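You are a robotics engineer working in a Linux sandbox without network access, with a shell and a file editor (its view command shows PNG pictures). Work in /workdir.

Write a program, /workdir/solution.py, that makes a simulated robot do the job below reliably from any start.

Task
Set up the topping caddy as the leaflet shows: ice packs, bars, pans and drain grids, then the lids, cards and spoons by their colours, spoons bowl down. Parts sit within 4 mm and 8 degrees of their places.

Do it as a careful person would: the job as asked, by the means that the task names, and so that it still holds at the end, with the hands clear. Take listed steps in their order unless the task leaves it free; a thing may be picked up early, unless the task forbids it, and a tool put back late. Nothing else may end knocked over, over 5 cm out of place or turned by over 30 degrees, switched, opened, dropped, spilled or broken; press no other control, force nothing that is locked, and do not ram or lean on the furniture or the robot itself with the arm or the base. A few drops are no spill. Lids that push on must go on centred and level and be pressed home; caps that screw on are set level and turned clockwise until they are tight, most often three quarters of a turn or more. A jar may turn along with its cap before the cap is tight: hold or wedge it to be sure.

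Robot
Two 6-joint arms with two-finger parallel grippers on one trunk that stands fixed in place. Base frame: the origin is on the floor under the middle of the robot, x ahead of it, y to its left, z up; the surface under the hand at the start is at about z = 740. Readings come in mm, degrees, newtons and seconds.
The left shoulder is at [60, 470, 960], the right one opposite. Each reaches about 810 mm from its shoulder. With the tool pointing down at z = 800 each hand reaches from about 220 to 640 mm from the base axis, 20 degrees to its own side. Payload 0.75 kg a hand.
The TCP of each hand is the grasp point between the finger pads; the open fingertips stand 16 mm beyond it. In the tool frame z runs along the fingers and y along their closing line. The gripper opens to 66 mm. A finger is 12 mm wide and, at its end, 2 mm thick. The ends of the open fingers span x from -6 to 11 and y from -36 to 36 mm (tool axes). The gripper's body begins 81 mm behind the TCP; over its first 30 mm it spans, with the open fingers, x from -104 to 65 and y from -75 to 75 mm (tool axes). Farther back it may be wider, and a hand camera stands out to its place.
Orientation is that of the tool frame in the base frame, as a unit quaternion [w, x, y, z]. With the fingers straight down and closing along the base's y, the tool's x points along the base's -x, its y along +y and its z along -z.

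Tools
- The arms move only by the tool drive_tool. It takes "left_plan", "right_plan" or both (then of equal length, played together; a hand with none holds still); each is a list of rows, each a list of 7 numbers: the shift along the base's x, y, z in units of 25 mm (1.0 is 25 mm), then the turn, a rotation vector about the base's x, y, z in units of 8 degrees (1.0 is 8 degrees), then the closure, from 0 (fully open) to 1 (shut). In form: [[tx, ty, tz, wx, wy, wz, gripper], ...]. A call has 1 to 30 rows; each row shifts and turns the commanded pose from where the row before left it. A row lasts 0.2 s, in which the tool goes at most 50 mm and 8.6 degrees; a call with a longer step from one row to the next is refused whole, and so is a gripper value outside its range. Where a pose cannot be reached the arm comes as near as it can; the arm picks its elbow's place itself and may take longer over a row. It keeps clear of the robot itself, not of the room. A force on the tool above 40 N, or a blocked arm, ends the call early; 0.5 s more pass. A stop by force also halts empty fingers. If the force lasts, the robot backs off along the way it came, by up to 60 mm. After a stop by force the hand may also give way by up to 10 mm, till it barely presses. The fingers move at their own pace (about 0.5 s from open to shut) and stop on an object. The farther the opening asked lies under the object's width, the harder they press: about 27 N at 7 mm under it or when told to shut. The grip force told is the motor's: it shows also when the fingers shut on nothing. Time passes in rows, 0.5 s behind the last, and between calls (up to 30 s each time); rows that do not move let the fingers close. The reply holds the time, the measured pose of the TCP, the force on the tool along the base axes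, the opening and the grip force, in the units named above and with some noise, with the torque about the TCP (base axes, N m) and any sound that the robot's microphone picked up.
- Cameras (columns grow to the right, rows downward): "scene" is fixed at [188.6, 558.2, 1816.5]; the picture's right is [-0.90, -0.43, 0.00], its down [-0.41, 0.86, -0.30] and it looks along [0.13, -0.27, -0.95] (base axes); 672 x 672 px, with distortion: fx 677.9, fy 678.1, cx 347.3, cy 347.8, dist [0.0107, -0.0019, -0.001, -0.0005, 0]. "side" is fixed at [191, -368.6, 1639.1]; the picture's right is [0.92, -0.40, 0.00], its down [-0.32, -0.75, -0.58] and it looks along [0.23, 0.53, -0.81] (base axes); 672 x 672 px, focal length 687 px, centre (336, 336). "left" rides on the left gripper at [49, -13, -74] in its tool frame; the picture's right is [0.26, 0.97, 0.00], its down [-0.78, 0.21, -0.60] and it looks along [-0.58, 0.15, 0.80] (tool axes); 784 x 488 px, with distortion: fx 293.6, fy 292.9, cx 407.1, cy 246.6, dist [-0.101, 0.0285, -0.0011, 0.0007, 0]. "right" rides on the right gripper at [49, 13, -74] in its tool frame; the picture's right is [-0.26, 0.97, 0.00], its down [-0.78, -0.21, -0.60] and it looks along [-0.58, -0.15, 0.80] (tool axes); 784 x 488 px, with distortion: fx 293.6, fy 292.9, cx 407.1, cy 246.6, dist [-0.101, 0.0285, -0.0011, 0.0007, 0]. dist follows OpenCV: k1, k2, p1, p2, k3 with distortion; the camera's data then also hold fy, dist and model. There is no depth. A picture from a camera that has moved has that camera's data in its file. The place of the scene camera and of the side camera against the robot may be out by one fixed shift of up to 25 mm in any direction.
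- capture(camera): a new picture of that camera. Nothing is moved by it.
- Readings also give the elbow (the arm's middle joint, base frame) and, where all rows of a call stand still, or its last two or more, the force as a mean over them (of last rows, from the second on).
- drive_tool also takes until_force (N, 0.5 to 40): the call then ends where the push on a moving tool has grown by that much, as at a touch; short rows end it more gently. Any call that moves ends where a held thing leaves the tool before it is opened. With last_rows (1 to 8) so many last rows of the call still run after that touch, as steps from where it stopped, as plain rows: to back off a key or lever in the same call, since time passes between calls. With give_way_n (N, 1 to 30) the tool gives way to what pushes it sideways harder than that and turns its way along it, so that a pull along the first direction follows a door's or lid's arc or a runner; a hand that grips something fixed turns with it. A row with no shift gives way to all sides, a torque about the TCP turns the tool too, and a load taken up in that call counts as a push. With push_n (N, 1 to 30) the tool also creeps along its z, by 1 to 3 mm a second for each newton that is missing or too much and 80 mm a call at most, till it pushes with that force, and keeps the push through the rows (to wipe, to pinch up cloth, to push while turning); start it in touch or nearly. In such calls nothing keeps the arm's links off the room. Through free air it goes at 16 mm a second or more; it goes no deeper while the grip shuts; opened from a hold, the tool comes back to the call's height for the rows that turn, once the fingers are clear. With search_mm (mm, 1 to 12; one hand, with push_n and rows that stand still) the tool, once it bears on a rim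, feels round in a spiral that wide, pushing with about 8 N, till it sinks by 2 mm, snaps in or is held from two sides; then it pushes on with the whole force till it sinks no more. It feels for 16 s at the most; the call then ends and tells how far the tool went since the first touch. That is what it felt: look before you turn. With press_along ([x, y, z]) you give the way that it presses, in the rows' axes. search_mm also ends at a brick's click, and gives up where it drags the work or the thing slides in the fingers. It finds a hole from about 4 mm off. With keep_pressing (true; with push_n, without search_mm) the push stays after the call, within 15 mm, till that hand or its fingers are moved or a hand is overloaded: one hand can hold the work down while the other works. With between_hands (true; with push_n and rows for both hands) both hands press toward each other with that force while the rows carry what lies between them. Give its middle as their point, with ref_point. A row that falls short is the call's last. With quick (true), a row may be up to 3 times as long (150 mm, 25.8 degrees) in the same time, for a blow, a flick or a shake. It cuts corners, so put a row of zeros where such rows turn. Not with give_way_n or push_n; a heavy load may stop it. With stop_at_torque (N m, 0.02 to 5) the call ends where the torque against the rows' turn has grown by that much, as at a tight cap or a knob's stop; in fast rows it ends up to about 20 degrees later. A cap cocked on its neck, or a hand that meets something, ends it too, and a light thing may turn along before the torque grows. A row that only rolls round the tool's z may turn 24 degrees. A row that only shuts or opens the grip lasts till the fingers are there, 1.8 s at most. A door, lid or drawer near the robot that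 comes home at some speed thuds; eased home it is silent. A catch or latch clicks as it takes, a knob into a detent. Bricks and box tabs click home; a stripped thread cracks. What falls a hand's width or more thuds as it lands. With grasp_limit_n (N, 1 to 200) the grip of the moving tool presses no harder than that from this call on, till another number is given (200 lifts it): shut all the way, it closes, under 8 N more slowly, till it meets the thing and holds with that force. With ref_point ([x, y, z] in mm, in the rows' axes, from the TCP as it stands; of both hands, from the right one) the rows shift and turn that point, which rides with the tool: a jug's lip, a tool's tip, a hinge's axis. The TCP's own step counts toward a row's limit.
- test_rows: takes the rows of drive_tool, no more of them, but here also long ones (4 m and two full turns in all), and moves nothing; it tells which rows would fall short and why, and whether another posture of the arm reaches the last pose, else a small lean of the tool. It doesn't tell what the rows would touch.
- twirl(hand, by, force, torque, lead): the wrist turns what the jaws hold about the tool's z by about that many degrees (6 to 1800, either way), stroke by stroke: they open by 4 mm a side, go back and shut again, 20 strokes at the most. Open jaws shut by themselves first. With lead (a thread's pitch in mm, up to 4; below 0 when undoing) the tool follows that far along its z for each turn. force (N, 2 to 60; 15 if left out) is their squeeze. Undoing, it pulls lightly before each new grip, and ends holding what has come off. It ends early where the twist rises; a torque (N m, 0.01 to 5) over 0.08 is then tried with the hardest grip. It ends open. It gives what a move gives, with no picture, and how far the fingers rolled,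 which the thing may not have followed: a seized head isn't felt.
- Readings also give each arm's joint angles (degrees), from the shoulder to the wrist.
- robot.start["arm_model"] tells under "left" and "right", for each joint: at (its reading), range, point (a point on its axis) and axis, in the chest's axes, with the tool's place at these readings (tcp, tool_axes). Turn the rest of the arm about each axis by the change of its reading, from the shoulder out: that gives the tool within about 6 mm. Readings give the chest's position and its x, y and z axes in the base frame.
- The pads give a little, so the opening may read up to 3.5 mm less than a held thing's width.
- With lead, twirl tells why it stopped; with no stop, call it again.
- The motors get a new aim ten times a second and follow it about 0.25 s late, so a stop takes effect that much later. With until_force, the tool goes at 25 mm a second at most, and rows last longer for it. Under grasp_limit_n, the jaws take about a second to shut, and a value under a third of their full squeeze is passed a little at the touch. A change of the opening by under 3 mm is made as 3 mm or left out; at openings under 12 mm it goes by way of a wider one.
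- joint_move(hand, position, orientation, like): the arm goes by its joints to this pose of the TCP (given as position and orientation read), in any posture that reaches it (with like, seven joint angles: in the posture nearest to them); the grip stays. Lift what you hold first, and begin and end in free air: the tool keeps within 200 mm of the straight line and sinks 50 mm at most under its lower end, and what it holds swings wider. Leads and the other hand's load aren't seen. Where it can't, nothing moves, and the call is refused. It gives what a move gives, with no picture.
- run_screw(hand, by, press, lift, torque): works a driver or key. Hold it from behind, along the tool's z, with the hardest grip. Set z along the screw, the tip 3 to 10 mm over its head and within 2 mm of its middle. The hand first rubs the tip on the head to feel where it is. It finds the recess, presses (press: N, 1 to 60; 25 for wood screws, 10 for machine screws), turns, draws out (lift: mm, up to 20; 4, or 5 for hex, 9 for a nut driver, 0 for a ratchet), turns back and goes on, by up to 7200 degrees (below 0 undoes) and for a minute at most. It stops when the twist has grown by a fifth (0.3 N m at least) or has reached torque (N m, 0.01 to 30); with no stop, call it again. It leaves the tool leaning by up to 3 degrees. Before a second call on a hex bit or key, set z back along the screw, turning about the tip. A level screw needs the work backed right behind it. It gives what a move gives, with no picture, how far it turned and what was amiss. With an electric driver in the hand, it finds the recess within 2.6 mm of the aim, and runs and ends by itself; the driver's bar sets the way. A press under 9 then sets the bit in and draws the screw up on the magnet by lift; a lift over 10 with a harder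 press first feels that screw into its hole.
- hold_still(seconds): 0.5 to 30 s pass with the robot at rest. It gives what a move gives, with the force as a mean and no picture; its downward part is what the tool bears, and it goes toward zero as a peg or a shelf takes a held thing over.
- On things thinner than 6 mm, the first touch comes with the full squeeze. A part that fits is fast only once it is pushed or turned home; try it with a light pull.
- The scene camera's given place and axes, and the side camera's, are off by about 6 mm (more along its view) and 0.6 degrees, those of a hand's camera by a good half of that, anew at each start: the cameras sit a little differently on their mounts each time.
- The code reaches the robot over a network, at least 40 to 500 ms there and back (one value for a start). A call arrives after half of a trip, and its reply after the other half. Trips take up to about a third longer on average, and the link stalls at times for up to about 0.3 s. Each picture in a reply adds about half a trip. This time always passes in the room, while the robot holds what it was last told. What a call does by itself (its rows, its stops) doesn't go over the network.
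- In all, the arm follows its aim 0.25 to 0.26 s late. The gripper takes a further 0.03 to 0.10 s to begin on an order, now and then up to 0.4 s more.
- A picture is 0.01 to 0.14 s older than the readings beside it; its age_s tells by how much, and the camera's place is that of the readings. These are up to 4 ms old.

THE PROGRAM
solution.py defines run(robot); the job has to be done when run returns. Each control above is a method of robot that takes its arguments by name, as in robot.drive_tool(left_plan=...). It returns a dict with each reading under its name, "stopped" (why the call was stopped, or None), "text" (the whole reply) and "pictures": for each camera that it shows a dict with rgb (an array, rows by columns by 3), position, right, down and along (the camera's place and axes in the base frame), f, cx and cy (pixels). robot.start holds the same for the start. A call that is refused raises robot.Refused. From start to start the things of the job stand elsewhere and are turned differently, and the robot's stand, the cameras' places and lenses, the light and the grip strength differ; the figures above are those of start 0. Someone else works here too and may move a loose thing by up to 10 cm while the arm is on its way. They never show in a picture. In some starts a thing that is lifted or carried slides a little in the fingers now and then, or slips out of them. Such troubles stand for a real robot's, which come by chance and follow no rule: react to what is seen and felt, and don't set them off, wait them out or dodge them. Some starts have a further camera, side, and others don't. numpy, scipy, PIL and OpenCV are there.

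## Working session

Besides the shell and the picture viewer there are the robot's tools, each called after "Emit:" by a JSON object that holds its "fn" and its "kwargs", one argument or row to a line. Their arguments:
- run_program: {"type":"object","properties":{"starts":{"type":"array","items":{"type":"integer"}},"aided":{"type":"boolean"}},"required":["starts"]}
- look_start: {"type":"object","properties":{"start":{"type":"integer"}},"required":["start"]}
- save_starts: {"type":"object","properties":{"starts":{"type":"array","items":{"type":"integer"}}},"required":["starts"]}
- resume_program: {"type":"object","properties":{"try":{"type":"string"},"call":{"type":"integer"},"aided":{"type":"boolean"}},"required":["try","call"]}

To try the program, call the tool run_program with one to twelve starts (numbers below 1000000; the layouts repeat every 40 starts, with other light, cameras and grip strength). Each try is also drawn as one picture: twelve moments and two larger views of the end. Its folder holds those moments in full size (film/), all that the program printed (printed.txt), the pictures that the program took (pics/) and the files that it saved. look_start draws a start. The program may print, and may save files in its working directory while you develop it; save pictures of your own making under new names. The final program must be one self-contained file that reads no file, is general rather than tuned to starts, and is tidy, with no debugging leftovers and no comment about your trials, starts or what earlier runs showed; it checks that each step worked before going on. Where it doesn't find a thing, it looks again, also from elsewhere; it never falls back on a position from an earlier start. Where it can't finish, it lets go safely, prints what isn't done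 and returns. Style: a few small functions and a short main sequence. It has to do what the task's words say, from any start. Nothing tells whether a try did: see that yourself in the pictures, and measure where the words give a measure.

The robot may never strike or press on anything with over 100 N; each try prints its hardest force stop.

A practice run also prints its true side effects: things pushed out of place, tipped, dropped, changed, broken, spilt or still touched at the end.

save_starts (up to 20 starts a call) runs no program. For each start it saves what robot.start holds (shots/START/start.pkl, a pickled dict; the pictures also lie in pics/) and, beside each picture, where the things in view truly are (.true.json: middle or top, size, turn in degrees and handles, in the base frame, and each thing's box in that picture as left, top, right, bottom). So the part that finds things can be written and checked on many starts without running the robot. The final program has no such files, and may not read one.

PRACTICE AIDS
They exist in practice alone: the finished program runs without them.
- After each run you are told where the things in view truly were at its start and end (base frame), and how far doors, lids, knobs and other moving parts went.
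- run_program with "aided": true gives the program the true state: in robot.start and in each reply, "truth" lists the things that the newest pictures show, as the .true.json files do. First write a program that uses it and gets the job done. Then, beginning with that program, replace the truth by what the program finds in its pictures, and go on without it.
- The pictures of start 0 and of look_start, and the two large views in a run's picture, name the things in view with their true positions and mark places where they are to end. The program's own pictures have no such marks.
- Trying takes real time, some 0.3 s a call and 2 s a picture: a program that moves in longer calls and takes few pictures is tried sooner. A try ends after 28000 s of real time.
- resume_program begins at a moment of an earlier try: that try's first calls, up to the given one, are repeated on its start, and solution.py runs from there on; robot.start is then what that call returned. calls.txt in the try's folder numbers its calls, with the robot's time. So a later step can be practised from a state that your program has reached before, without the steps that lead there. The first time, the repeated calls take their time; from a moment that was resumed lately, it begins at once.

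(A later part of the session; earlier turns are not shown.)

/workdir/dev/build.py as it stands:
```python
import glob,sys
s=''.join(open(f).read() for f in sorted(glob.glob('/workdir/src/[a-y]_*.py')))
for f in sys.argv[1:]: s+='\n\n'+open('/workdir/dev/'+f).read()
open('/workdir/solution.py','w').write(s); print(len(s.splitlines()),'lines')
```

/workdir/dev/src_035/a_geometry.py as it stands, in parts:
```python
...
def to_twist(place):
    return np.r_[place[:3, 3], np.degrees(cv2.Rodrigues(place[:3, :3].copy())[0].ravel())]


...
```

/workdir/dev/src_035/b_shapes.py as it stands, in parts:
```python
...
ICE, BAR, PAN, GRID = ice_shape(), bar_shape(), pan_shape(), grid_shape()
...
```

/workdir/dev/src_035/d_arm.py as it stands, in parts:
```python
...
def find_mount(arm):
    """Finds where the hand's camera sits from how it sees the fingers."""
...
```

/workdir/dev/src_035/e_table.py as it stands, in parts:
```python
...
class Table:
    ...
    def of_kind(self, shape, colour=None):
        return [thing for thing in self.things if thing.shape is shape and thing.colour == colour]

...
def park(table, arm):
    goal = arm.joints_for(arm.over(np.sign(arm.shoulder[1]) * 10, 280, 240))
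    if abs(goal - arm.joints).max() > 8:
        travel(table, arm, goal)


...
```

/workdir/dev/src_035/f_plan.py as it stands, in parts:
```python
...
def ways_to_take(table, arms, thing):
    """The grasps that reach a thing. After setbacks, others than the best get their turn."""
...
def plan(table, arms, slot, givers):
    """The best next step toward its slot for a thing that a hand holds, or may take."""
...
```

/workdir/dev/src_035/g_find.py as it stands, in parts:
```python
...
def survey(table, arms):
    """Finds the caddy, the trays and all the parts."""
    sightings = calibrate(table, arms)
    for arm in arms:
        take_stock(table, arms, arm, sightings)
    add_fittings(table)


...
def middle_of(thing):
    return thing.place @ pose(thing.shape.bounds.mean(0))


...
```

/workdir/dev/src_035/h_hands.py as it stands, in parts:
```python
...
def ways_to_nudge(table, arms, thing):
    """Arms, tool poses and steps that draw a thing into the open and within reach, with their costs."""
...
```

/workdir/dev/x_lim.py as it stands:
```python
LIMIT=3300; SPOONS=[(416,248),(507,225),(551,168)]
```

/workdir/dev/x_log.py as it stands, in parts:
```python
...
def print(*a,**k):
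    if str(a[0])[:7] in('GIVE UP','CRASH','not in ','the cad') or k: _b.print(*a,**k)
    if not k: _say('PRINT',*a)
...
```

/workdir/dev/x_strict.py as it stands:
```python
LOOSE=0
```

```bash
cd /workdir; cat src/g_find*; ls dev
```

```text
# ---------------------------------------------------------------- finding things

BETWEEN_TRAYS = ((330, 680), (-100, 400))
CADDY_VIEWS = {    # distance, lean, roll and spin
    "left": [(300, 15, 0, 0), (220, 0, 15, -60), (200, -10, -15, -130), (210, 30, -15, 60), (220, 30, 15, 130)],
    "right": [(330, 20, 0, 0), (300, 35, 15, 50), (300, 20, -15, -50), (300, 45, 0, -120)]}
TRAYS_FROM_CADDY = {"left": (0, 305, 0), "right": (0, -310, 0)}    # roughly
LANDMARKS = {"left": {LID: 3, PAN: 3}, "right": {ICE: 2, GRID: 3}}
SMALL_PARTS = {"left": {CARD: 3}, "right": {SPOON: 3, BAR: 2}}
SEEN, SURE = 0.57, 0.7    # shares of a thing's edges that the pictures show
GROUNDS = {BAR: (TRAY_FLOOR + 6, TABLE), SPOON: (TRAY_FLOOR + 4,)}


def around(point, reach):
    return np.array(point[:2])[:, None] + (-reach, reach)


def best_fit(fits):
    return max(fits, key=lambda found: found.support, default=Fit(None))


def carried(arm):
    return [Thing(arm.load.shape, place=arm.tool() @ arm.load.place)] if arm.load else []


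def spot_caddy(table, arm, view, reach=70):
    """Finds the caddy in a view that may be some degrees off."""
    def hiding(place):
        return carried(arm) + [replace(thing, place=place @ invert(caddy.place) @ thing.place) for thing in table.contents()]

    caddy = table.caddy
    area = BETWEEN_TRAYS if caddy.place is None else around(caddy.place[:3, 3], reach)
    guesses = [guess @ turned(z=turn) for _, guess in search(caddy, [view], area, TABLE, 3) for turn in (0, 180)]
    return best_fit(fit(caddy, [view], guess, (6, 6, 12, 4, 4, 4), hiding(guess)) for guess in guesses)


def circle_caddy(table, arms, arm, sightings):
    """Adds an arm's sightings of the caddy in several postures; tells whether there are enough."""
    ways, count = CADDY_VIEWS[arm.side], 0
    for way in ways * 2:
        middle = np.mean(BETWEEN_TRAYS, 1) if table.caddy.place is None else table.caddy.place[:2, 3]
        view = look_toward(table, arm, np.r_[middle, TABLE + 35], *way)
        found = spot_caddy(table, arm, view)
        if found.support > 0.72:
            sightings.append(Sighting(arm, view, table.caddy, TABLE, found))
            table.caddy.place, count = found.place, count + 1
            solve_errors(arms, sightings)
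        if count == len(ways):
            break
    park(table, arm)
    return count >= len(ways) - 1


def calibrate(table, arms):
    """Learns the caddy's place and the arms' joint errors; anew if the caddy is moved meanwhile."""
    for _ in range(3):
        sightings, table.caddy.place = [], None
        for arm in arms:
            arm.error, arm.flange = np.zeros(6), pose()
        if all([circle_caddy(table, arms, arm, sightings) for arm in arms]) and solve_errors(arms, sightings):
            break
    if any(sum(sighting.arm is arm for sighting in sightings) < 2 for arm in arms):
        raise Trouble("the caddy is not to be found")
    return sightings


def best_views(views, thing, count=3):
    """The views that show the most of a thing, and from nearest by."""
    points = carry(thing.place, corners(thing.shape.bounds))

    def worth(view):
        return (view.shows(view.pixels(points)).mean() + 0.1) / np.linalg.norm(view.place[:3, 3] - points.mean(0))
    return sorted(views, key=worth)[-count:]


def is_rim(table, thing, place):
    """Whether what looks like a bar is the rim of a tray."""
    middles = [abs(carry(invert(tray.place) @ place, BAR.bounds.mean(0))) for tray in table.of_kind(TRAY)]
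    return thing.shape is BAR and any(abs(max(x - 137.5, y - 162.5)) < 5.5 and z < 13 for x, y, z in middles)


def is_free(table, thing):
    """Whether no other part is known to be where a thing is thought to be."""
    def heights(thing):
        return np.sort(carry(thing.place, corners(thing.shape.bounds))[:, 2])[[0, -1]]

    def shares_room(other):
        top = TABLE + 9 if other.shape is CADDY else heights(other)[1]
        return min(high, top) > max(low, heights(other)[0]) + 2 and overlap(thing, other) > 0.3

    low, high = heights(thing)
    others = [other for other in table.placed() if other.shape in (*GRASPS, CADDY)]
    return not any(map(shares_room, others)) and not is_rim(table, thing, thing.place)


def find(table, things, views, area):
    """Searches an area for like things, and places as many of them as it is sure of."""
    shape, colour, found = things[0].shape, things[0].colour, []
    spread = (3, 4, 6, 8, 4, 3) if shape is BAR else (3, 3, 3, 3, 3, 3)
    for ground in GROUNDS.get(shape, [TRAY_FLOOR]):
        guesses = [Thing(shape, colour, guess) for _, guess in search(things[0], views, area, ground, 30)]
        guesses = [thing for thing in guesses if is_free(table, thing)][:len(things) + (6 if shape is BAR else 3)]
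        found += [fit(thing, best_views(views, thing), thing.place, spread, table.placed()) for thing in guesses]
    waiting = list(things)
    for result in sorted(found, key=lambda result: -result.evidence):
        if waiting and result.support > 0.55 and is_free(table, Thing(shape, colour, result.place)):
            waiting.pop().place = result.place


def find_stock(table, stock, views, area):
    """Adds the parts of some kinds to the table, found or not."""
    added = []
    for shape, count in stock.items():
        colours = {ICE: ["blue"], LID: LANES, CARD: LANES, SPOON: LANES}.get(shape, [None])
        for colour in colours:
            things = [Thing(shape, colour, near=np.r_[area.mean(1), TRAY_FLOOR]) for _ in range(count // len(colours))]
            table.things += things
            find(table, things, views, area)
            added += things
    return [thing for thing in added if thing.place is not None]


def find_tray(table, views, area):
    tray = Thing(TRAY)
    for _, guess in search(tray, views, area, TABLE, 1):
        tray.place = levelled(fit(tray, views, guess, (3, 3, 1, 0.3, 0.3, 2), table.placed()).place, TABLE)
        table.things.append(tray)


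def add_fittings(table):
    """Adds the holders that the cards stand in and the rails that the spoons lie on."""
    trays = table.of_kind(TRAY)
    for thing in table.placed():
        if thing.shape is CARD:
            table.things.append(Thing(HOLDER, place=levelled(thing.place, TRAY_FLOOR)))
    spoons = [thing.place[:3, 3] for thing in table.placed() if thing.shape is SPOON]
    if spoons and trays:
        places = [tray.place @ turned(z=turn) for tray in trays for turn in (0, 180)]
        place = min(places, key=lambda place: np.linalg.norm(carry(place, (75, 87, 0)) - np.median(spoons, 0)))
        table.things.append(Thing(RAILS, place=place))


def look_over(table, arm, middle, size=1.0):
    """Takes pictures of a part of the table, at most as large as a tray."""
    spots = ((-115, -1), (0, -1), (100, -1), (100, 1), (0, 1), (-115, 1))
    return [look_toward(table, arm, middle + size * np.array([x, 60 * side, 0]), 225, 5, -12 * side, (20 if x else -20) * side)
            for x, side in spots]


def look_over_tray(table, arm):
    """Takes pictures of an arm's tray, again if it is not where it was expected; gives them and its area."""
    middle = table.caddy.place[:3, 3] + TRAYS_FROM_CADDY[arm.side]
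    views = look_over(table, arm, middle)
    for _, place in search(Thing(TRAY), views, around(middle, 150), TABLE, 1):
        if np.linalg.norm(place[:3, 3] - middle) > 65:
            views = look_over(table, arm, place[:3, 3])
        middle = place[:3, 3]
    park(table, arm)
    return views, around(middle, 190)


def take_stock(table, arms, arm, sightings):
    """Finds an arm's tray and parts. The large parts also tell more about the joint errors."""
    views, area = look_over_tray(table, arm)
    for thing in find_stock(table, LANDMARKS[arm.side], views, area):
        for view in best_views(views, thing):
            found = fit(thing, [view], thing.place, (3, 3, 3, 1, 1, 1), table.placed(thing))
            if found.support > 0.65:
                sightings.append(Sighting(arm, view, thing, TRAY_FLOOR, found))
    solve_errors(arms, sightings)
    views = [view.seen_from(arm.tool(view.joints) @ arm.mount) for view in views]
    find_tray(table, views, around(area.mean(1), 40))
    find_stock(table, SMALL_PARTS[arm.side], views, area)


def survey(table, arms):
    """Finds the caddy, the trays and all the parts."""
    sightings = calibrate(table, arms)
    for arm in arms:
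        take_stock(table, arms, arm, sightings)
    add_fittings(table)


# ---------------------------------------------------------------- looking closely

def middle_of(thing):
    return thing.place @ pose(thing.shape.bounds.mean(0))


def doubt(table, thing, views):
    """How unsure of a thing's pose some views would leave us."""
    gains = np.vstack([edge_gains(view, *visible_edges(thing.shape, thing.place, view, table.placed(thing)),
                                  middle_of(thing), thing) for view in views])
    variances = np.diag(np.linalg.inv(gains.T @ gains / 10 + np.diag([0.05] * 6 + [BLOOM ** -2])))
    return variances[:3].sum() + 0.3 * variances[3:6].sum()


def best_viewpoint(table, arm, thing, other_eyes):
    """The posture whose view of a thing adds most to the views from other camera poses."""
    blank, like = arm.view(arm.lens), other_eyes[-1] @ invert(arm.mount) if other_eyes else arm.tool()

    def price(joints, cost):
        views = [blank.seen_from(eye) for eye in (*other_eyes, arm.tool(joints) @ arm.mount)]
        repeats = sum(np.linalg.norm((eye - views[-1].place)[:3, 3]) < 40 for eye in other_eyes)
        return np.log(doubt(table, thing, views)) + 0.15 * cost + repeats

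    options = list(zip(*viewpoints(table, arm, middle_of(thing)[:3, 3], 170, like)))[:40]
    return min(options, key=lambda option: price(*option))[0]


def look_again(table, arm, thing, views):
    return look_from(table, arm, best_viewpoint(table, arm, thing, [view.place for view in views]))


def refit(table, thing, views):
    """Fits a thing about its place, and moves it by much only if the views clearly say so."""
    frame, spreads = middle_of(thing), ((2, 2, 1.2, 1.5, 1.5, 2.5), (6, 6, 7, 11, 11, 8), (2, 14, 2, 2, 2, 2.5))
    if thing.shape is SPOON and thing.place[2, 1] > 0.9:    # it stands in a sheath, and tilts about its bowl
        frame, spreads = thing.place @ pose((0, -45, 4.5)), ((1, 0.6, 1.5, 3, 6, 3), *[(1, 0.6, 1.5, 6, 8, 10)] * 2)
    near, *others = (fit(thing, views, thing.place, spread, table.placed(thing), frame) for spread in spreads)
    far = best_fit(others)
    return far if far.support > near.support + 0.08 and (far.support > 0.65 or near.support < SEEN) else near


def measure(table, arm, thing, views):
    """Places a thing by some views, with more views while in doubt. What is not seen is lost."""
    found = refit(table, thing, views)
    for _ in range(2):
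        if found.support < SURE:
            views = [*views, look_again(table, arm, thing, views)]
            found = refit(table, thing, views)
    if found.support <= SEEN:
        thing.near, thing.lost_at, thing.place = middle_of(thing)[:3, 3], thing.place, None
        raise Trouble(f"the {thing} is not where it was")
    thing.place = found.place


def sight_caddy(table, arm, view):
    """Corrects the caddy's place to where a view has it. Tells whether it may be there."""
    others = table.placed(table.caddy) + carried(arm)
    found = fit(table.caddy, [view], levelled(table.caddy.place, TABLE), (2.5, 2.5, 1, 0.3, 0.3, 1), others)
    if found.support > 0.5 and found.count > 40:
        table.move_caddy(found.place)
    return found.support > 0.5 or found.count <= 40


def seek_caddy(table, arm):
    """Looks for the caddy from farther away."""
    for way in CADDY_VIEWS[arm.side]:
        view = look_toward(table, arm, carry(table.caddy.place, (0, 0, 35)), 320, *way[1:])
        found = spot_caddy(table, arm, view, 130)
        if found.support > 0.55:
            return levelled(found.place, TABLE)
    raise Trouble("the caddy is not to be found")


def make_sure_of_caddy(table, arm):
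    place, points = seek_caddy(table, arm), corners(CADDY.bounds)
    if np.linalg.norm(carry(place, points) - carry(table.caddy.place, points), axis=1).max() > 7:
        table.move_caddy(place)
        raise Trouble("the caddy has been moved")


def inspect(table, arm, thing):
    """Measures how a thing sits in the caddy: from where the camera is, and from another side."""
    views = []
    for _ in range(2):
        view, before = look_again(table, arm, thing, views) if views else arm.look(), table.caddy.place
        if not sight_caddy(table, arm, view) and views:
            make_sure_of_caddy(table, arm)
        views = [old.seen_from(table.caddy.place @ invert(before) @ old.place) for old in views] + [view]
    measure(table, arm, thing, views)
    return views


def nearest_arm(arms, point):
    return min(arms, key=lambda arm: np.linalg.norm(arm.shoulder - point))


def clear_way(table, arms, working):
    for arm in arms:
        if arm is not working:
            park(table, arm)


# ---------------------------------------------------------------- seeking what has fallen or been moved

WORD = level_grid(((-20, 21), (25, 33)), 0, 1)[..., (0, 2, 1)]    # where a card is lettered


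def unexplained(table, view, lost):
    """The same picture, less the edges of other things that could be taken for a lost one."""
    for thing in table.placed(lost):
        if lost.colour in (None, thing.colour) and thing.shape is not HOLDER:
            view = view.without(*visible_edges(thing.shape, thing.place, view, table.placed(thing, lost))[1:])
    return view


def gap_below(table, thing, place):
    """How far a thing would be from resting on another; less than zero where it reaches into one."""
    points = carry(place, np.vstack([outline_points(corners(block), 8) for block in thing.shape.blocks]))
    gaps = [points[:, 2].min() - TABLE]
    for other in table.placed(thing):
        local = carry(invert(other.place), points)
        gaps += [np.maximum(low - local, local - high).max(1).min() for low, high in other.shape.blocks]
    return min(gaps)


def likeliest(table, thing, views, places, spread):
    """Fits a lost thing about some places. The best fits come first, and each only once."""
    def merit(found):
        unrest = max(abs(gap_below(table, thing, found.place) - 1) - 4, 0)
        return np.sqrt(found.count) * (found.support - 0.45 - 0.02 * unrest + 0.02 * found.place[2, 2])

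    middle, fits = pose(thing.shape.bounds.mean(0)), []
    results = [fit(thing, views, place, spread, table.placed(thing), place @ middle) for place in places]
    results = [replace(found, support=0) if is_rim(table, thing, found.place) else found for found in results]
    for found in sorted(results, key=merit)[::-1]:
        points = carry(found.place, corners(thing.shape.bounds))
        if all(cdist(points, carry(better.place, corners(thing.shape.bounds))).min(1).max() > 3
               or better.place[2, 2] * found.place[2, 2] < 0 and len(thing.shape.rolls) == 1 for better in fits):
            fits.append(found)
    return fits


def right_way_up(shape, place, views):
    """Of the poses with the same outline, the upright one, or the one that fits a card's word."""
    def merit(place):
        if shape is CARD and abs(place[2, 2]) < 0.8:
            return sum(sample(view.rgb, view.pixels(carry(place, WORD))).std((0, 1)).sum() for view in views)
        return place[2, 2]

    middle = pose(shape.bounds.mean(0))
    return max((place @ middle @ turned(y=roll) @ invert(middle) for roll in shape.rolls), key=merit)


def seek_about(table, arm, thing, spot, size):
    """Searches about a spot for a thing that may lie anyhow, and checks from close by what it finds."""
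    bounds = table.extent() + ((-20, 10), (-150, 150))
    spot = np.clip(spot[:2], *bounds.T)
    area = np.clip(around(spot, 100 + 80 * size), bounds[:, :1], bounds[:, 1:])
    highest = min(heights_at(table.relief(), level_grid(area, 0, 4)).max(), TABLE + 90)
    views = [unexplained(table, view, thing) for view in look_over(table, arm, np.r_[spot, highest - 15], size)]
    guesses = [*search_anyhow(thing, views, area, highest), *([] if thing.lost_at is None else [thing.lost_at])]
    fits = likeliest(table, thing, views, guesses, (4, 4, 4, 7, 7, 5))[:12]
    for _ in range(2):
        fits = likeliest(table, thing, views, [found.place for found in fits], (3, 8, 3, 4, 6, 3))
        if fits[0].support < 0.5 or fits[0].count < 60:
            break
        thing.place, close = fits[0].place, []
        for _ in range(2):
            close.append(unexplained(table, look_again(table, arm, thing, close), thing))
        found = likeliest(table, thing, close, [found.place for found in fits], (3, 5, 3, 4, 6, 3))[0]
        thing.place = None
        if found.support > SEEN and found.count > 60 and abs(gap_below(table, thing, found.place)) < 9:
            return right_way_up(thing.shape, found.place, close)
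        views = views + close


def seek(table, arms, thing):
    """Looks for a lost thing: about where it was, and then over both trays and the caddy."""
    spots = sorted((other.place[:3, 3] for other in (*table.of_kind(TRAY), table.caddy)),
                   key=lambda spot: np.linalg.norm(spot - thing.near))
    for arm in arms:
        if arm.tool()[2, 3] < TABLE + 190:
            arm.slide(raised(arm.tool(), TABLE + 200 - arm.tool()[2, 3]))
    for spot, size in [(thing.near, 0.4), (thing.near, 1), *((spot, 1) for spot in spots)]:
        arm = nearest_arm(arms, spot)
        clear_way(table, arms, arm)
        thing.place = seek_about(table, arm, thing, spot, size)
        if thing.place is not None:
            thing.lost_at = None
            return
    raise DeadEnd(f"the {thing} is not to be found")
b1.pkl
b2.pkl
bs.py
build.py
cad.pkl
cad2.pkl
cad3.pkl
cal1.py
cal2.py
cases.pkl
common.py
cs.py
d8.py
ds.py
e1.py
e2.py
e3.py
e4.py
e5.py
ed.py
end.py
ev.py
ev2.py
exp_head.py
fall.py
fe.sh
fing.pkl
g1.py
hb.py
ho.py
hv.py
kin.py
lg.sh
lib.py
log.txt
m2.py
m_caddy.py
m_caddy2.py
m_caddy3.py
m_fing.py
m_pan.py
m_parts.py
m_spoon.py
meas.py
mo.py
mv.py
o1.txt
o2.txt
obs0.pkl
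obs13.pkl
obs19.pkl
obs21.pkl
obs3.pkl
obs31.pkl
obs4.pkl
obs7.pkl
ov.py
p4.py
p5.py
parts.pkl
pc.py
q1.py
q10.py
q11.py
q12.py
q13.py
q14.py
q2.py
q3.py
q4.py
q5.py
q6.py
q7.py
q8.py
q9.py
sd.py
se.py
sf.py
sim.py
sl.py
sm.sh
sp.py
src_010
src_013
src_014
src_020
src_023
src_024
src_024b
src_025
src_029
src_030
src_030a
src_032
src_035
st.py
sv.py
t.py
t2.py
t3.py
t4.py
t5.py
t6.py
tr.py
worlds.py
x_cards.py
x_data.py
x_data2.py
x_drop.py
x_drop2.py
x_feel.py
x_guard.py
x_lim.py
x_log.py
x_mix.py
x_mix2.py
x_only.py
x_probe.py
x_probe2.py
x_probe3.py
x_probe4.py
x_probe5.py
x_probe6.py
x_probe7.py
x_sp2.py
x_sp2a.py
x_sp2b.py
x_spoon.py
x_strict.py
zo.py
```

```bash
cd /workdir; cat dev/x_log.py | cut -c1-220; cat runs/035_start2003/pics/025_right.json | tr -d ' \n' | cut -c1-600
```

```text
import pickle as _pk, time as _t, builtins as _b
np.set_printoptions(suppress=True,linewidth=200,precision=1)
_LOG=open('log.txt','w',buffering=1); _FITS=[]; _TRUTH={}; _S=dict(pic=0,t0=_t.time(),depth=0,time=0,table=None,arms=None,calls=0)
def _say(*a): _b.print('%4.0f %4.0f c%d'%(_t.time()-_S['t0'],_S['time'],_S['calls']),'  '*_S['depth'],*a,file=_LOG)
def print(*a,**k):
    if str(a[0])[:7] in('GIVE UP','CRASH','not in ','the cad') or k: _b.print(*a,**k)
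    if not k: _say('PRINT',*a)
def _wrap(name,show=lambda *a,**k:'',after=None):
    f=globals()[name]
    def g(*a,**k):
        _say(name,show(*a,**k)); _S['depth']+=1
        try: r=f(*a,**k)
        finally: _S['depth']-=1
        if after: _say(' ->',after(r,*a,**k))
        return r
    globals()[name]=g
_look=Arm.look
def _lk(s):
    class P:
        def capture(_,**k):
            r=robot.capture(**k); _S['truth']=r.get('truth'); return r
    robot=s.robot; s.robot=P()
    try: v=_look(s)
    finally: s.robot=robot
    _TRUTH[_S['calls']+1]=_S['truth']; v.data['call']=_S['calls']+1
    _S['pic']+=1; _S['calls']+=1; v.data['n']=_S['pic']; v.data['side']=s.side; v.data['gap']=s.gap; v.data['mount']=s.mount; v.data['joints']=s.joints; v.data['base']=v.place
    return v
Arm.look=_lk
_fit=fit
def fit(thing,views,guess,spread,others=(),frame=None):
    r=_fit(thing,views,guess,spread,others,frame); fr=guess if frame is None else frame
    _FITS.append(dict(shape=thing.shape.name,colour=thing.colour,views=[({k:x for k,x in v.data.items() if k!='rgb'},v.place) for v in views],guess=guess,spread=spread,frame=frame,
        others=[(o.shape.name,o.colour,o.place) for o in others],place=r.place,support=r.support,count=r.count,who=_sys._getframe(1).f_code.co_name))
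    if _FITS[-1]['who']=='<genexpr>': _FITS[-1]['who']=_sys._getframe(2).f_code.co_name
    if _FITS[-1]['who'] not in('find','best_fit','likeliest'): _say('fit#%d'%(len(_FITS)-1),thing,'pic',[v.data.get('call') for v in views],'sup %.2f n %d'%(r.support,r.count),to_twist(invert(fr)@r.place@invert(guess)@fr
    return r
_read=Arm.read
def _rd(s,reply):
    _read(s,reply); _S['time']=reply['time_s']; _S['reply']=reply; _S['calls']+='arm_model' not in reply
    t=reply.get('text','')
    if any(w in t for w in('sound','heard','short','reach','thud','click','left the')): _say('TEXT',' '.join(l for l in t.splitlines() if any(w in l for w in('sound','heard','short','reach','thud','click','left the')))[:
Arm.read=_rd
_drive=Arm.drive; _MOVES=[]
def _dr(s,aims,openings,**k):
    q0=s.joints.copy()
    try: _drive(s,aims,openings,**k)
    finally: _MOVES.append(dict(side=s.side,q0=q0,c=s.inverse(np.array(aims[:len(openings)])),q=s.joints.copy(),call=_S['calls'],held=s.load and s.load.shape.name,raw=_S['reply'][s.side+'_joint angles']))
Arm.drive=_dr
_play=Arm.play
def _fo(s,rows,**k):
    a=s.tool(); goal=s.tool(rows[-1]); who=_sys._getframe(1).f_code.co_name
    try: _play(s,rows,**k)
    finally:
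        b=s.tool(); _say(s.side[0].upper(),who,goal[:3,3],'d %.0f'%np.linalg.norm(goal[:3,3]-a[:3,3]),'miss',b[:3,3]-goal[:3,3],to_twist(b@invert(goal))[3:],'q',s.joints.round().astype(int),'gap %.1f'%s.gap,'F',np.round(
Arm.play=_fo
_go=Arm.go_on
def _g2(s,tool,step,point,*a,**k):
    try: _go(s,tool,step,point,*a,**k)
    finally: _say(s.side[0].upper(),'go_on %.0f'%np.linalg.norm(step),'miss',-s.miss(pose(step*np.ones(3))@tool,point),step_between(tool,s.tool())[3:],'q',s.joints.round(1),'F',np.round(_S['reply'][s.side+'_contact_force
Arm.go_on=_g2
_KEY={'ice pack':'ice','bar':'pan bar','pan':'topping pan','drain grid':'grid','lid':'lid','card':'card','spoon':'spoon','caddy':'caddy'}
def _true(slot,table):
    """true offset of the nearest like thing from the slot, in the caddy's axes"""
    tr=_S.get('truth') or []; c=[t for t in tr if 'caddy' in t['name']]
    if c: _S['cad']=c[0]
    c=_S.get('cad'); ts=[t for t in tr if _KEY[slot.shape.name] in t['name']]
    if not c or not ts: return None
    yaw=min((c['yaw']+k for k in(0,180,-180,360,-360)),key=lambda y:abs(y-yaw_of(table.caddy.place)))
    C=pose((*c['centre'][:2],740),(0,0,yaw))@pose((0,7,0)); want=carry(pose((slot.lane,0,0))@slot.seat,slot.shape.bounds.mean(0))
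    t=min(ts,key=lambda t:np.linalg.norm(carry(invert(C),t['centre'])-want)); e=carry(invert(C),t['centre'])-want
    return (e,'yaw',(t['yaw']-yaw+90)%180-90,'tilt',t['tilt']) if np.linalg.norm(e)<90 else None
_grip=Arm.grip
def _gr(s,o):
    a=s.tool(); _grip(s,o); _say(s.side[0].upper(),'grip',o,'gap',s.gap,'force',_S['reply'][s.side+'_finger_force'],'moved',offset(a,s.tool()))
Arm.grip=_gr
def _keep(table,arms,*a): _S['table'],_S['arms']=table,arms; return ''
_wrap('spot_caddy',after=lambda r,*a,**k:'%.2f'%r.support)
_wrap('survey',_keep,after=lambda r,t,a:str([(x.error,to_twist(x.flange)) for x in a])+'\n'+'\n'.join('      %s %s'%(x,None if x.place is None else to_twist(x.place)) for x in t.things))
_wrap('plan',after=lambda r,*a:('PLAN',r.step,r.arm and r.arm.side,round(r.cost,1),r.goal and to_twist(r.goal.place),'hold',r.grasp and to_twist(r.grasp.held)))
for _n in('take','straighten','seat','put_down','hand_over','seek','let_go','close_on','inspect','seek_caddy','nudge','draw_caddy_near','slide_caddy','set_down'): _wrap(_n)
_wrap('likeliest',after=lambda r,t,th,*a:('LIKELY',str(th),[('%.2f/%d gap %.0f'%(f.support,f.count,gap_below(t,th,f.place)),carry(f.place,th.shape.bounds.mean(0)).round(),f.place[2,:3].round(1)) for f in r[:2]]))
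_wrap('seek_about',after=lambda r,t,a,th,*x:('SOUGHT',str(th),None if r is None else (carry(r,th.shape.bounds.mean(0)).round(),r[2,:3].round(2)),'true',sorted([(t['centre'],t['yaw'],t['tilt']) for t in _S.get('truth') or
_wrap('lower',after=lambda r,table,arm,goal,*a:('LOWER',str(arm.load),r,round(height_over(arm,goal),1),'true',_true(_S['slot'],_S['table'])))
_fill=fill
def fill(table,arms,slot):
    _S['slot']=slot; _say('FILL',str(slot.thing),slot.lane)
    try: _fill(table,arms,slot); _say('DONE',str(slot.thing),slot.error(table),'true',_true(slot,table))
    except DeadEnd as t:
        if not globals().get('LOOSE',1): raise
        print('GIVE UP',t)
        for a in arms:
            if a.load: a.grip(FULL_GAP); a.lose()
_inspect=inspect
def inspect(table,*a):
    r=_inspect(table,*a); _say('SEEN',str(_S['slot'].thing),_S['slot'].error(table),'true',_true(_S['slot'],table)); return r
import sys as _sys
_run=run
def run(robot):
    try: _run(robot)
    except Exception:
        import traceback; _say(traceback.format_exc()); print('CRASH',traceback.format_exc().splitlines()[-1])
    finally:
        _pk.dump((_FITS,_TRUTH),open('fits.pkl','wb')); _pk.dump(_MOVES,open('moves.pkl','wb'))

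{"position":[333.5,28.1,995.8],"right":[-0.7034,0.7007,0.1189],"down":[0.37,0.2182,0.903],"along":[0.6068,0.6792,-0.4128],"f":293.6,"cx":407.1,"cy":246.6,"fy":292.9,"dist":[-0.101,0.0285,-0.0011,0.0007,0],"model":"radial","age_s":0.042}
```

```bash
cd /workdir; cat > dev/x_surv.py <<'E'
def set_up(table, arms, slots):
    for arm in arms:
        park(table, arm); find_mount(arm)
    survey(table, arms)
    _pk.dump(([(t.shape.name,t.colour,t.place) for t in table.things],[(a.error,a.flange,a.mount,a.joints) for a in arms]),open('state.pkl','wb'))
    slot=[s for s in slots if s.shape is BAR][0]
    for t in table.of_kind(BAR):
        if t.place is None: print('bar None',flush=True); continue
        slot.thing=t; o=plan(table,arms,slot,ways_to_take(table,arms,t))
        print('bar',middle_of(t)[:3,3].round(),to_twist(t.place)[3:].round(),round(o.cost,1),o.step,'nudge',round(min(w[0] for w in ways_to_nudge(table,arms,t)),1),flush=True)
    slot.thing=None
def finish(*a): pass
E
python dev/build.py x_log.py x_strict.py x_surv.py x_guard.py x_lim.py; cat src/f_plan*
```

```text
2451 lines


# ---------------------------------------------------------------- grasps and places

@dataclass(eq=False)
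class Grasp:
    held: np.ndarray            # the tool in the thing's axes once the jaws have squared it up
    width: float
    cost: float = 0.0
    tools: np.ndarray = None    # the tool, more or less askew, as the fingers shut
    skews: np.ndarray = None    # what each of these costs

    @property
    def opening(self):
        return min(self.width + 11, FULL_GAP)


def grasps(pinches, width, shifts=(0,), most_lean=40, rolls=(0,), twists=(0,), cost=0, blind=0):
    """Ways to pinch a thing. A pinch has z along the fingers and y along their closing line.

    Shifts go toward the camera's side, so that it sees the thing's end; the first is the best.
    Blind is the cost of a lean that hides the thing behind the fingers.
    """
    skews = list(itertools.product(rolls, twists))
    turns = np.array([turned(z=twist) @ turned(x=roll) for roll, twist in skews])
    found, costs = [], (np.array(skews) ** 2).sum(1) / 50
    for pinch, flip, shift, lean in itertools.product(pinches, (0, 180), shifts, range(-most_lean, most_lean + 1, 5)):
        middle, tip = pinch @ turned(z=flip) @ pose((shift, 0, 0)), turned(y=lean) @ invert(PAD)
        price = cost + (lean / 25) ** 2 + abs(shift - shifts[0]) / 15 + blind * (lean > 5)
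        found.append(Grasp(middle @ tip, width, price, middle @ turns @ tip, costs))
    return found


def across_x(*point, swing=0):
    return pose(point, (0, 0, 90)) @ DOWN @ turned(y=swing)


def across_y(*point, swing=0):
    return pose(point) @ DOWN @ turned(y=swing)


SOME, BOTH = (0, -6, 6, -12, 12), (-1, 1)
SPOON_END, CARD_FACES = pose((0, 46, 5), (90, 0, 0)), [across_x(0, 0, 20, swing=s * 90) for s in BOTH]
GRASPS = {    # those with a cost are for things that have fallen over
    ICE: grasps([across_x(0, 0, 12)], 50, (6, -12, 22, -30, 34), 45, SOME, (0, -10, 10, -20, 20))
    + grasps([pose((s * 15, 0, 10), (0, s * 90, 0)) @ across_x(0, 0, 0) for s in BOTH], 20, cost=3),
    BAR: grasps([across_x(0, 0, 8.5)], 12, (18, 5, 30, 42, 54), 40, SOME),
    PAN: grasps([across_y(0, s * 56.15, 47.3) for s in BOTH], 2.7, (0,), 45, SOME)
    + grasps([across_x(s * 33.65, 0, 47.3) for s in BOTH], 2.7, (0, -25, 25), 55, cost=2)
    + grasps([across_x(0, 0, 14, swing=180)], 59, cost=3),
    GRID: grasps([across_y(0, 0, 19)], 5, (0,), 50, SOME, (0, -10, 10))
    + grasps([across_x(0, 0, 4.5, swing=swing) for swing in (0, 180)], 49, (0, -25, 25), cost=3),
    LID: grasps([across_x(0, 0, 21)], 12, (11, 0, -11), 50, SOME)
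    + grasps([across_y(0, 0, 21)], 40, most_lean=50, cost=3)
    + grasps([across_x(0, 0, 1.5, swing=180)], 62, (0, -25, 25), 15, cost=3),
    CARD: grasps([across_y(0, 0, 30)], 3, (0, -15, 15), 55, (*SOME, -18, 18))
    + grasps([across_y(0, 0, 6, swing=180), *(across_y(s * 19, 0, 9, swing=s * 90) for s in BOTH)], 3, most_lean=55, cost=3)
    + grasps([face @ pose((0, 0, -2.8)) for face in CARD_FACES], 50, (-8, 8), 60, cost=3)
    + grasps([face @ pose((0, 0, -4.4)) for face in CARD_FACES], 50, (-8, 8), 60, cost=5)
    + grasps([face @ pose((0, 0, -3.4), (0, 0, 90)) for face in CARD_FACES], 40, (-12, 12), 60, cost=5),
    SPOON: grasps([across_x(0, -5, 6.5), across_x(0, -5, 3, swing=180)], 12, (0, -15, 15), 35, SOME)
    + grasps([SPOON_END], 5, most_lean=65, cost=0.2, blind=1)
    + grasps([SPOON_END @ turned(z=90)], 12, most_lean=65, blind=1)}
CADDY_GRASPS = grasps([across_x(lane, 79, 65) for lane in LANES.values()], 35, most_lean=25, rolls=SOME)


@dataclass(eq=False)
class Goal:
    """Where a thing is let go of. It gets there down a way of some depth."""
    place: np.ndarray
    depth: float = 5.0
    way: np.ndarray = field(default_factory=UP.copy)
    cost: float = 0.0
    press: float = 1.5    # how far beyond it the hand aims
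    lead: np.ndarray = 0  # toward the corner that goes in first


HOVER = 22    # how far above the way in a load is looked at
CARD_WAYS = ((0, 9, 0), (6, 9, 0), (12, 0, 8), (17, 0, 10))    # lean, tilt, and how far up it then stays


def card_goal(place, depth, lean, tilt, high):
    """A card that leans in its slot, or is tilted so that it goes in by one corner. Let go, it drops level."""
    leaning, side = place @ pose((0, 0, 8 + high / 2), (lean, 0, 0)) @ pose((0, 0, high / 2 - 8)), np.sign(tilt)
    tilted = leaning @ pose((24 * side, 0, 0), (0, tilt, 0)) @ pose((-25 * side, 0, 0))
    return Goal(tilted, depth - high, leaning[:3, 2], abs(lean) / 4, lead=side * place[:3, 0])


def spoon_seat(foot, lean):
    """A spoon in its sheath, with its foot some way out from the middle and leaning outward."""
    return pose((0, 74.1 + foot, 12), (-lean, 0, 0)) @ pose((0, 0, 62.5), (90, 0, 0)) @ pose((0, 0, -4.5))


@dataclass(eq=False)
class Slot:
    """A place in the caddy, and the thing that has been chosen for it."""
    shape: Shape
    lane: float
    seat: np.ndarray
    depth: float
    colour: str = None
    pan: "Slot" = None      # the slot of the pan that it goes in or on
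    thing: Thing = None
    checked: bool = False   # whether it has been looked at since it was filled,
    done: bool = False      # and found well

    def place(self, table):
        return table.caddy.place @ pose((self.lane, 0, 0)) @ self.seat

    def error(self, table):
        """How far the middle of the thing is from its place, and how it is turned."""
        middle, place = pose(self.shape.bounds.mean(0)), self.place(table)
        return min((offset(place @ middle, self.thing.place @ turned(z=turn) @ middle) for turn in self.shape.turns),
                   key=lambda error: abs(error[5]))

    def goals(self, table):
        """The ways in. A lid or a grid comes in where its pan is.

        A spoon stays upright if the back of its bowl bears on the sheath.
        """
        place = self.place(table)
        x, y, *_, yaw = self.pan.error(table) if self.pan else (0, -5.5 * (self.shape is SPOON), 0)
        way = table.caddy.place[:3, :3] @ unit(np.array([x, y, self.depth]))
        if self.shape is SPOON:
            return [Goal(place @ invert(self.seat) @ spoon_seat(-y, -2.7), self.depth, way, press=2)]
        if self.shape is not CARD:
            return [Goal(place @ turned(z=turn + yaw), self.depth, way) for turn in self.shape.turns]
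        ways = {(a * lean, b * tilt, high) for lean, tilt, high in CARD_WAYS for a in BOTH for b in BOTH}
        return [card_goal(place @ turned(z=turn), self.depth, *way) for turn in self.shape.turns for way in ways]


def all_slots():
    """The places that the leaflet shows, in the order of its steps."""
    pans = [Slot(PAN, lane, pose((0, 0, 34)), 36) for lane in LANES.values()]
    return [*(Slot(ICE, lane, pose((0, 0, 12)), 58, "blue") for lane in (-50, 50)),
            *(Slot(BAR, lane, pose((0, 0, 58)), 12) for lane in (-38, 38)),
            *pans,
            *(Slot(GRID, pan.lane, pose((0, 0, 37)), 36, None, pan) for pan in pans),
            *(Slot(LID, pan.lane, pose((0, 0, 76)), 8, colour, pan) for colour, pan in zip(LANES, pans)),
            *(Slot(CARD, lane, pose((0, -96.1, 12)), 14, colour) for colour, lane in LANES.items()),
            *(Slot(SPOON, lane, spoon_seat(1, 0), 58, colour) for colour, lane in LANES.items())]


def resting_places(table, thing):
    """Poses where a thing would lie level and firm, clear of all that stands higher."""
    relief, half = table.relief(0, thing), thing.shape.bounds[1, :2]
    highest, firm = cv2.dilate(relief, np.ones((9, 9), np.uint8)), cv2.erode(relief, np.ones((4, 4), np.uint8))
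    floor, area = level_grid(np.c_[-half, half + 1], 0, 3).reshape(-1, 3), table.extent()
    angles = np.radians(np.arange(0, 360, 45))
    sides, places = (floor[:, :2] / half) @ [np.cos(angles), np.sin(angles)] > 0.45, []
    for yaw, middles in itertools.product(range(0, 180, 15), level_grid(area - ((0, 60), (0, 0)), 0, 10)):
        points = middles[:, None] + carry(turned(z=yaw), floor)
        top = heights_at(highest, points).max(1)
        rests = ((heights_at(firm, points) > top[:, None] - 1.2) @ sides).all(1) & (points[..., 0] > area[0, 0]).all(1)
        places += [pose((x, y, z), (0, 0, yaw + turn)) for (x, y, _), z in zip(middles[rests], top[rests])
                   for turn in (0, 180) if z < TABLE + 90]
    return np.array(places).reshape(-1, 4, 4)


# ---------------------------------------------------------------- planning

@dataclass(eq=False)
class Offer:
    """An arm with a grasp, what it costs so far, and where it is to be used."""
    cost: float
    arm: Arm = None
    grasp: Grasp = None
    tool: np.ndarray = None     # the tool in the thing's axes as the fingers shut
    goal: Goal = None
    step: str = "seat"          # what is done at the goal
    taker: "Offer" = None


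def cheapest(offers):
    return min(offers, key=lambda offer: offer.cost, default=Offer(np.inf))


def possible(offers):
    return sorted((offer for offer in offers if np.isfinite(offer.cost)), key=lambda offer: offer.cost)


def tool_costs(relief, arm, tools, opening, lift):
    """What tool poses cost an arm that must also rise by lift and back away from them."""
    costs = strain(arm.joints_for(np.array([tools, raised(tools, lift), backed(tools, 55)]))).max(0)
    reached = np.isfinite(costs)
    if reached.any():
        shut = both_fingers(FINGER_POINTS, max(opening - 11, 0))
        room = clearance(relief, tools[reached], np.vstack([hand_points(opening), *shut]))
        costs[reached] += np.where(room < -1.5, np.inf, 2.5 * np.exp(-np.maximum(room, -2) / 2.5))
    return costs


def ways_to_take(table, arms, thing):
    """The grasps that reach a thing. After setbacks, others than the best get their turn."""
    relief, offers = table.relief(0, thing), []
    for arm, grasp in itertools.product(arms, GRASPS.get(thing.shape, CADDY_GRASPS)):
        costs = tool_costs(relief, arm, thing.place @ grasp.tools, grasp.opening, 20) + grasp.skews
        whim = RANDOM.uniform(0, thing.setbacks)
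        offers.append(Offer(costs.min() + grasp.cost + whim, arm, grasp, grasp.tools[costs.argmin()]))
    return possible(offers)


def grips(arms, shape):
    """All the ways to hold a kind of thing."""
    return possible(Offer(grasp.cost, arm, grasp, grasp.held) for arm in arms for grasp in GRASPS[shape])


def ways_to_seat(table, slot, offers):
    goals, relief, seated = slot.goals(table), table.relief(0, slot.thing), []
    places, prices = np.array([goal.place for goal in goals]), [goal.cost for goal in goals]
    rim = carry(table.caddy.place, CADDY.marks[::4, :3])
    for offer in offers:
        tools = places @ offer.grasp.held
        costs = tool_costs(relief, offer.arm, tools, offer.grasp.opening, slot.depth + 10) + prices
        costs += 25 * (slot.shape is CARD and offer.grasp.width > 10)    # held by its edges, it seldom goes in
        for reached in np.flatnonzero(np.isfinite(costs)):
            costs[reached] += 2.5 * np.exp(-offer.arm.sees(raised(tools[reached], slot.depth + HOVER), rim).mean() / 0.08)
        seated.append(replace(offer, cost=offer.cost + costs.min(), goal=goals[costs.argmin()]))
    return possible(seated)


def relay(table, thing, givers, takers):
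    """The best way to put a thing down where a hand that can seat it may take it."""
    if thing.shape in (CARD, SPOON) or not takers:
        return Offer(np.inf)
    places, relief = resting_places(table, thing), table.relief(0, thing)
    near = [np.min([np.linalg.norm(places[:, :2, 3] - offer.arm.shoulder[:2], axis=1) for offer in offers], 0)
            for offers in (givers, takers)]
    places = places[np.maximum(*near) < 720]
    places = places[RANDOM.permutation(len(places))[:500]]
    if not len(places):
        return Offer(np.inf)
    give, take = (np.array([offer.cost + tool_costs(relief, offer.arm, places @ offer.grasp.held, offer.grasp.opening, 20)
                            for offer in offers[:150]]) for offers in (givers, takers))
    costs = 3 + give.min(0) + take.min(0) + 3 * (places[:, 2, 3] > TRAY_FLOOR + 2)
    costs += np.maximum(410 - places[:, 0, 3], 0) / 30    # away from the table's edge
    best = costs.argmin()
    return replace(givers[give[:, best].argmin()], cost=costs[best], goal=Goal(places[best]), step="put down")


def hands_apart(first, second):
    """How near two grippers come to each other on one thing."""
    a, b = (carry(grasp.held, hand_points(grasp.opening)) for grasp in (first, second))
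    return cdist(a, b).min()


@functools.cache
def held_out(arm):
    """Tool poses between the two arms that are easy for one of them, and their costs."""
    turns = np.array([turned(z=yaw) @ turned(y=-lean) @ turned(z=spin) @ DOWN
                      for yaw in range(0, 360, 20) for lean in range(10, 111, 20) for spin in range(0, 360, 20)])
    tools = np.vstack([pose((x, y, TABLE + z)) @ turns
                       for x in (390, 440, 490) for y in (-130, -40, 50) for z in (100, 150, 210)])
    costs = strain(arm.joints_for(np.array([tools, backed(tools, 70)]))).max(0) + (tools[:, 2, 3] - TABLE) / 100
    return tools[costs < 4], costs[costs < 4]


def apart(giver, taker):
    """How far to its own side each hand waits before they meet."""
    return 70 * unit(giver.shoulder - taker.shoulder)


def meeting(relief, thing, giver, taker):
    """Where one hand can best hold out a thing for the other."""
    tools, costs = held_out(giver.arm)
    places = tools @ invert(giver.grasp.held)
    tools = places @ taker.grasp.held
    costs = costs + strain(taker.arm.joints_for(np.array([tools, backed(tools, 70)]))).max(0)
    costs += RANDOM.uniform(0, thing.setbacks, len(costs))
    order = np.argsort(costs)[:300]
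    costs, places = costs[order], places[order]
    for offer, other in ((giver, taker), (taker, giver)):
        hand = carry(offer.grasp.held, np.vstack([hand_points(FULL_GAP)[::3], BODY_POINTS[::3] - 70 * UP]))
        points = np.vstack([outline_points(corners(thing.shape.bounds), 25), hand])
        room = clearance(relief, np.array([places, pose(apart(offer.arm, other.arm)) @ places]), points).min(0)
        costs[room < 22] = np.inf
    return replace(giver, cost=costs.min(), goal=Goal(places[costs.argmin()]), step="hand over", taker=taker)


def passing(table, thing, givers, takers):
    """The best way to pass a thing from one hand to the other in the air."""
    relief, offers = table.relief(15, thing), []
    pairs = [(giver, taker) for giver in givers[:40] for taker in takers[:150] if giver.arm is not taker.arm]
    for giver, taker in sorted(pairs, key=lambda pair: pair[0].cost + pair[1].cost)[:1500]:
        cost, room = 4 + giver.cost + taker.cost, hands_apart(giver.grasp, taker.grasp)
        if len(offers) == 80 or cost + 2.5 > cheapest(offers).cost:
            break
        if room > 12:
            offers.append(meeting(relief, thing, giver, taker))
            offers[-1].cost += cost + 40 / room
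    return cheapest(offers)


def plan(table, arms, slot, givers):
    """The best next step toward its slot for a thing that a hand holds, or may take."""
    best = cheapest(ways_to_seat(table, slot, givers))
    if best.cost > 6 and givers:
        takers = ways_to_seat(table, slot, grips(arms, slot.shape))
        best = cheapest([best, relay(table, slot.thing, givers, takers), passing(table, slot.thing, givers, takers)])
        if best.cost > 24:    # it may go to the other hand and come back
            between = [replace(grip, cost=grip.cost + 8) for grip in grips(arms, slot.shape) if any(
                grip.arm is not taker.arm and hands_apart(grip.grasp, taker.grasp) > 13 for taker in takers[:4])]
            best = cheapest([best, passing(table, slot.thing, givers, between)])
    return best
```

Emit:
{"fn": "run_program", "kwargs": {
  "starts": [2003]
}}

```text
start 2003: the program ran to its end; ended at 135 s after 51 calls; force stops 0; side effects: none; picture: runs/036_start2003/film.png
truly, at the start (base frame, mm): topping caddy middle [474.0, 202.0, 775.0], turned 11.0 degrees; ice pack middle [580.0, -12.0, 754.0], turned -95.0 degrees; pan bar middle [423.0, -185.0, 756.0], turned -92.0 degrees; ice pack middle [577.0, -90.0, 754.0], turned -89.0 degrees; pan bar middle [390.0, -255.0, 755.0], turned -125.0 degrees; topping pan middle [408.0, 609.0, 769.0], turned -90.0 degrees; drain grid middle [425.0, -3.0, 758.0], turned -92.0 degrees; yellow pan lid middle [549.0, 515.0, 758.0], turned -90.0 degrees; cheese card middle [639.0, 427.0, 764.0], turned -90.0 degrees; yellow topping spoon middle [590.0, -188.0, 753.0], turned 88.0 degrees; topping pan middle [408.0, 515.0, 769.0], turned -90.0 degrees; drain grid middle [422.0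, -69.0, 758.0], turned -92.0 degrees; green pan lid middle [549.0, 421.0, 758.0], turned -90.0 degrees; chives card middle [639.0, 603.0, 764.0], turned -90.0 degrees; green topping spoon middle [588.0, -226.0, 753.0], turned 88.0 degrees; topping pan middle [408.0, 421.0, 769.0], turned -90.0 degrees
truly, at the end (base frame, mm): topping caddy middle [474.0, 202.0, 775.0], turned 11.0 degrees; ice pack middle [580.0, -12.0, 754.0], turned -95.0 degrees; pan bar middle [423.0, -185.0, 756.0], turned -92.0 degrees; ice pack middle [577.0, -90.0, 754.0], turned -89.0 degrees; pan bar middle [390.0, -255.0, 755.0], turned -125.0 degrees; topping pan middle [408.0, 609.0, 769.0], turned -90.0 degrees; drain grid middle [425.0, -3.0, 758.0], turned -92.0 degrees; yellow pan lid middle [549.0, 515.0, 758.0], turned -90.0 degrees; cheese card middle [639.0, 427.0, 764.0], turned -90.0 degrees; yellow topping spoon middle [590.0, -188.0, 753.0], turned 88.0 degrees; topping pan middle [408.0, 515.0, 769.0], turned -90.0 degrees; drain grid middle [422.0, -69.0, 758.0], turned -92.0 degrees; green pan lid middle [549.0, 421.0, 758.0], turned -90.0 degrees; chives card middle [639.0, 603.0, 764.0], turned -90.0 degrees; green topping spoon middle [588.0, -226.0, 753.0], turned 88.0 degrees; topping pan middle [408.0, 421.0, 769.0], turned -90.0 degrees
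bar [ 395. -256.  751.] [ 3.  0. 56.] 6.4 put down nudge 2227.3
bar [ 428. -186.  756.] [-2.  2. 87.] 6.0 put down nudge 2238.0
calls 51 real 84 s, in robot 52 s, cpu 33 s rss 221
```

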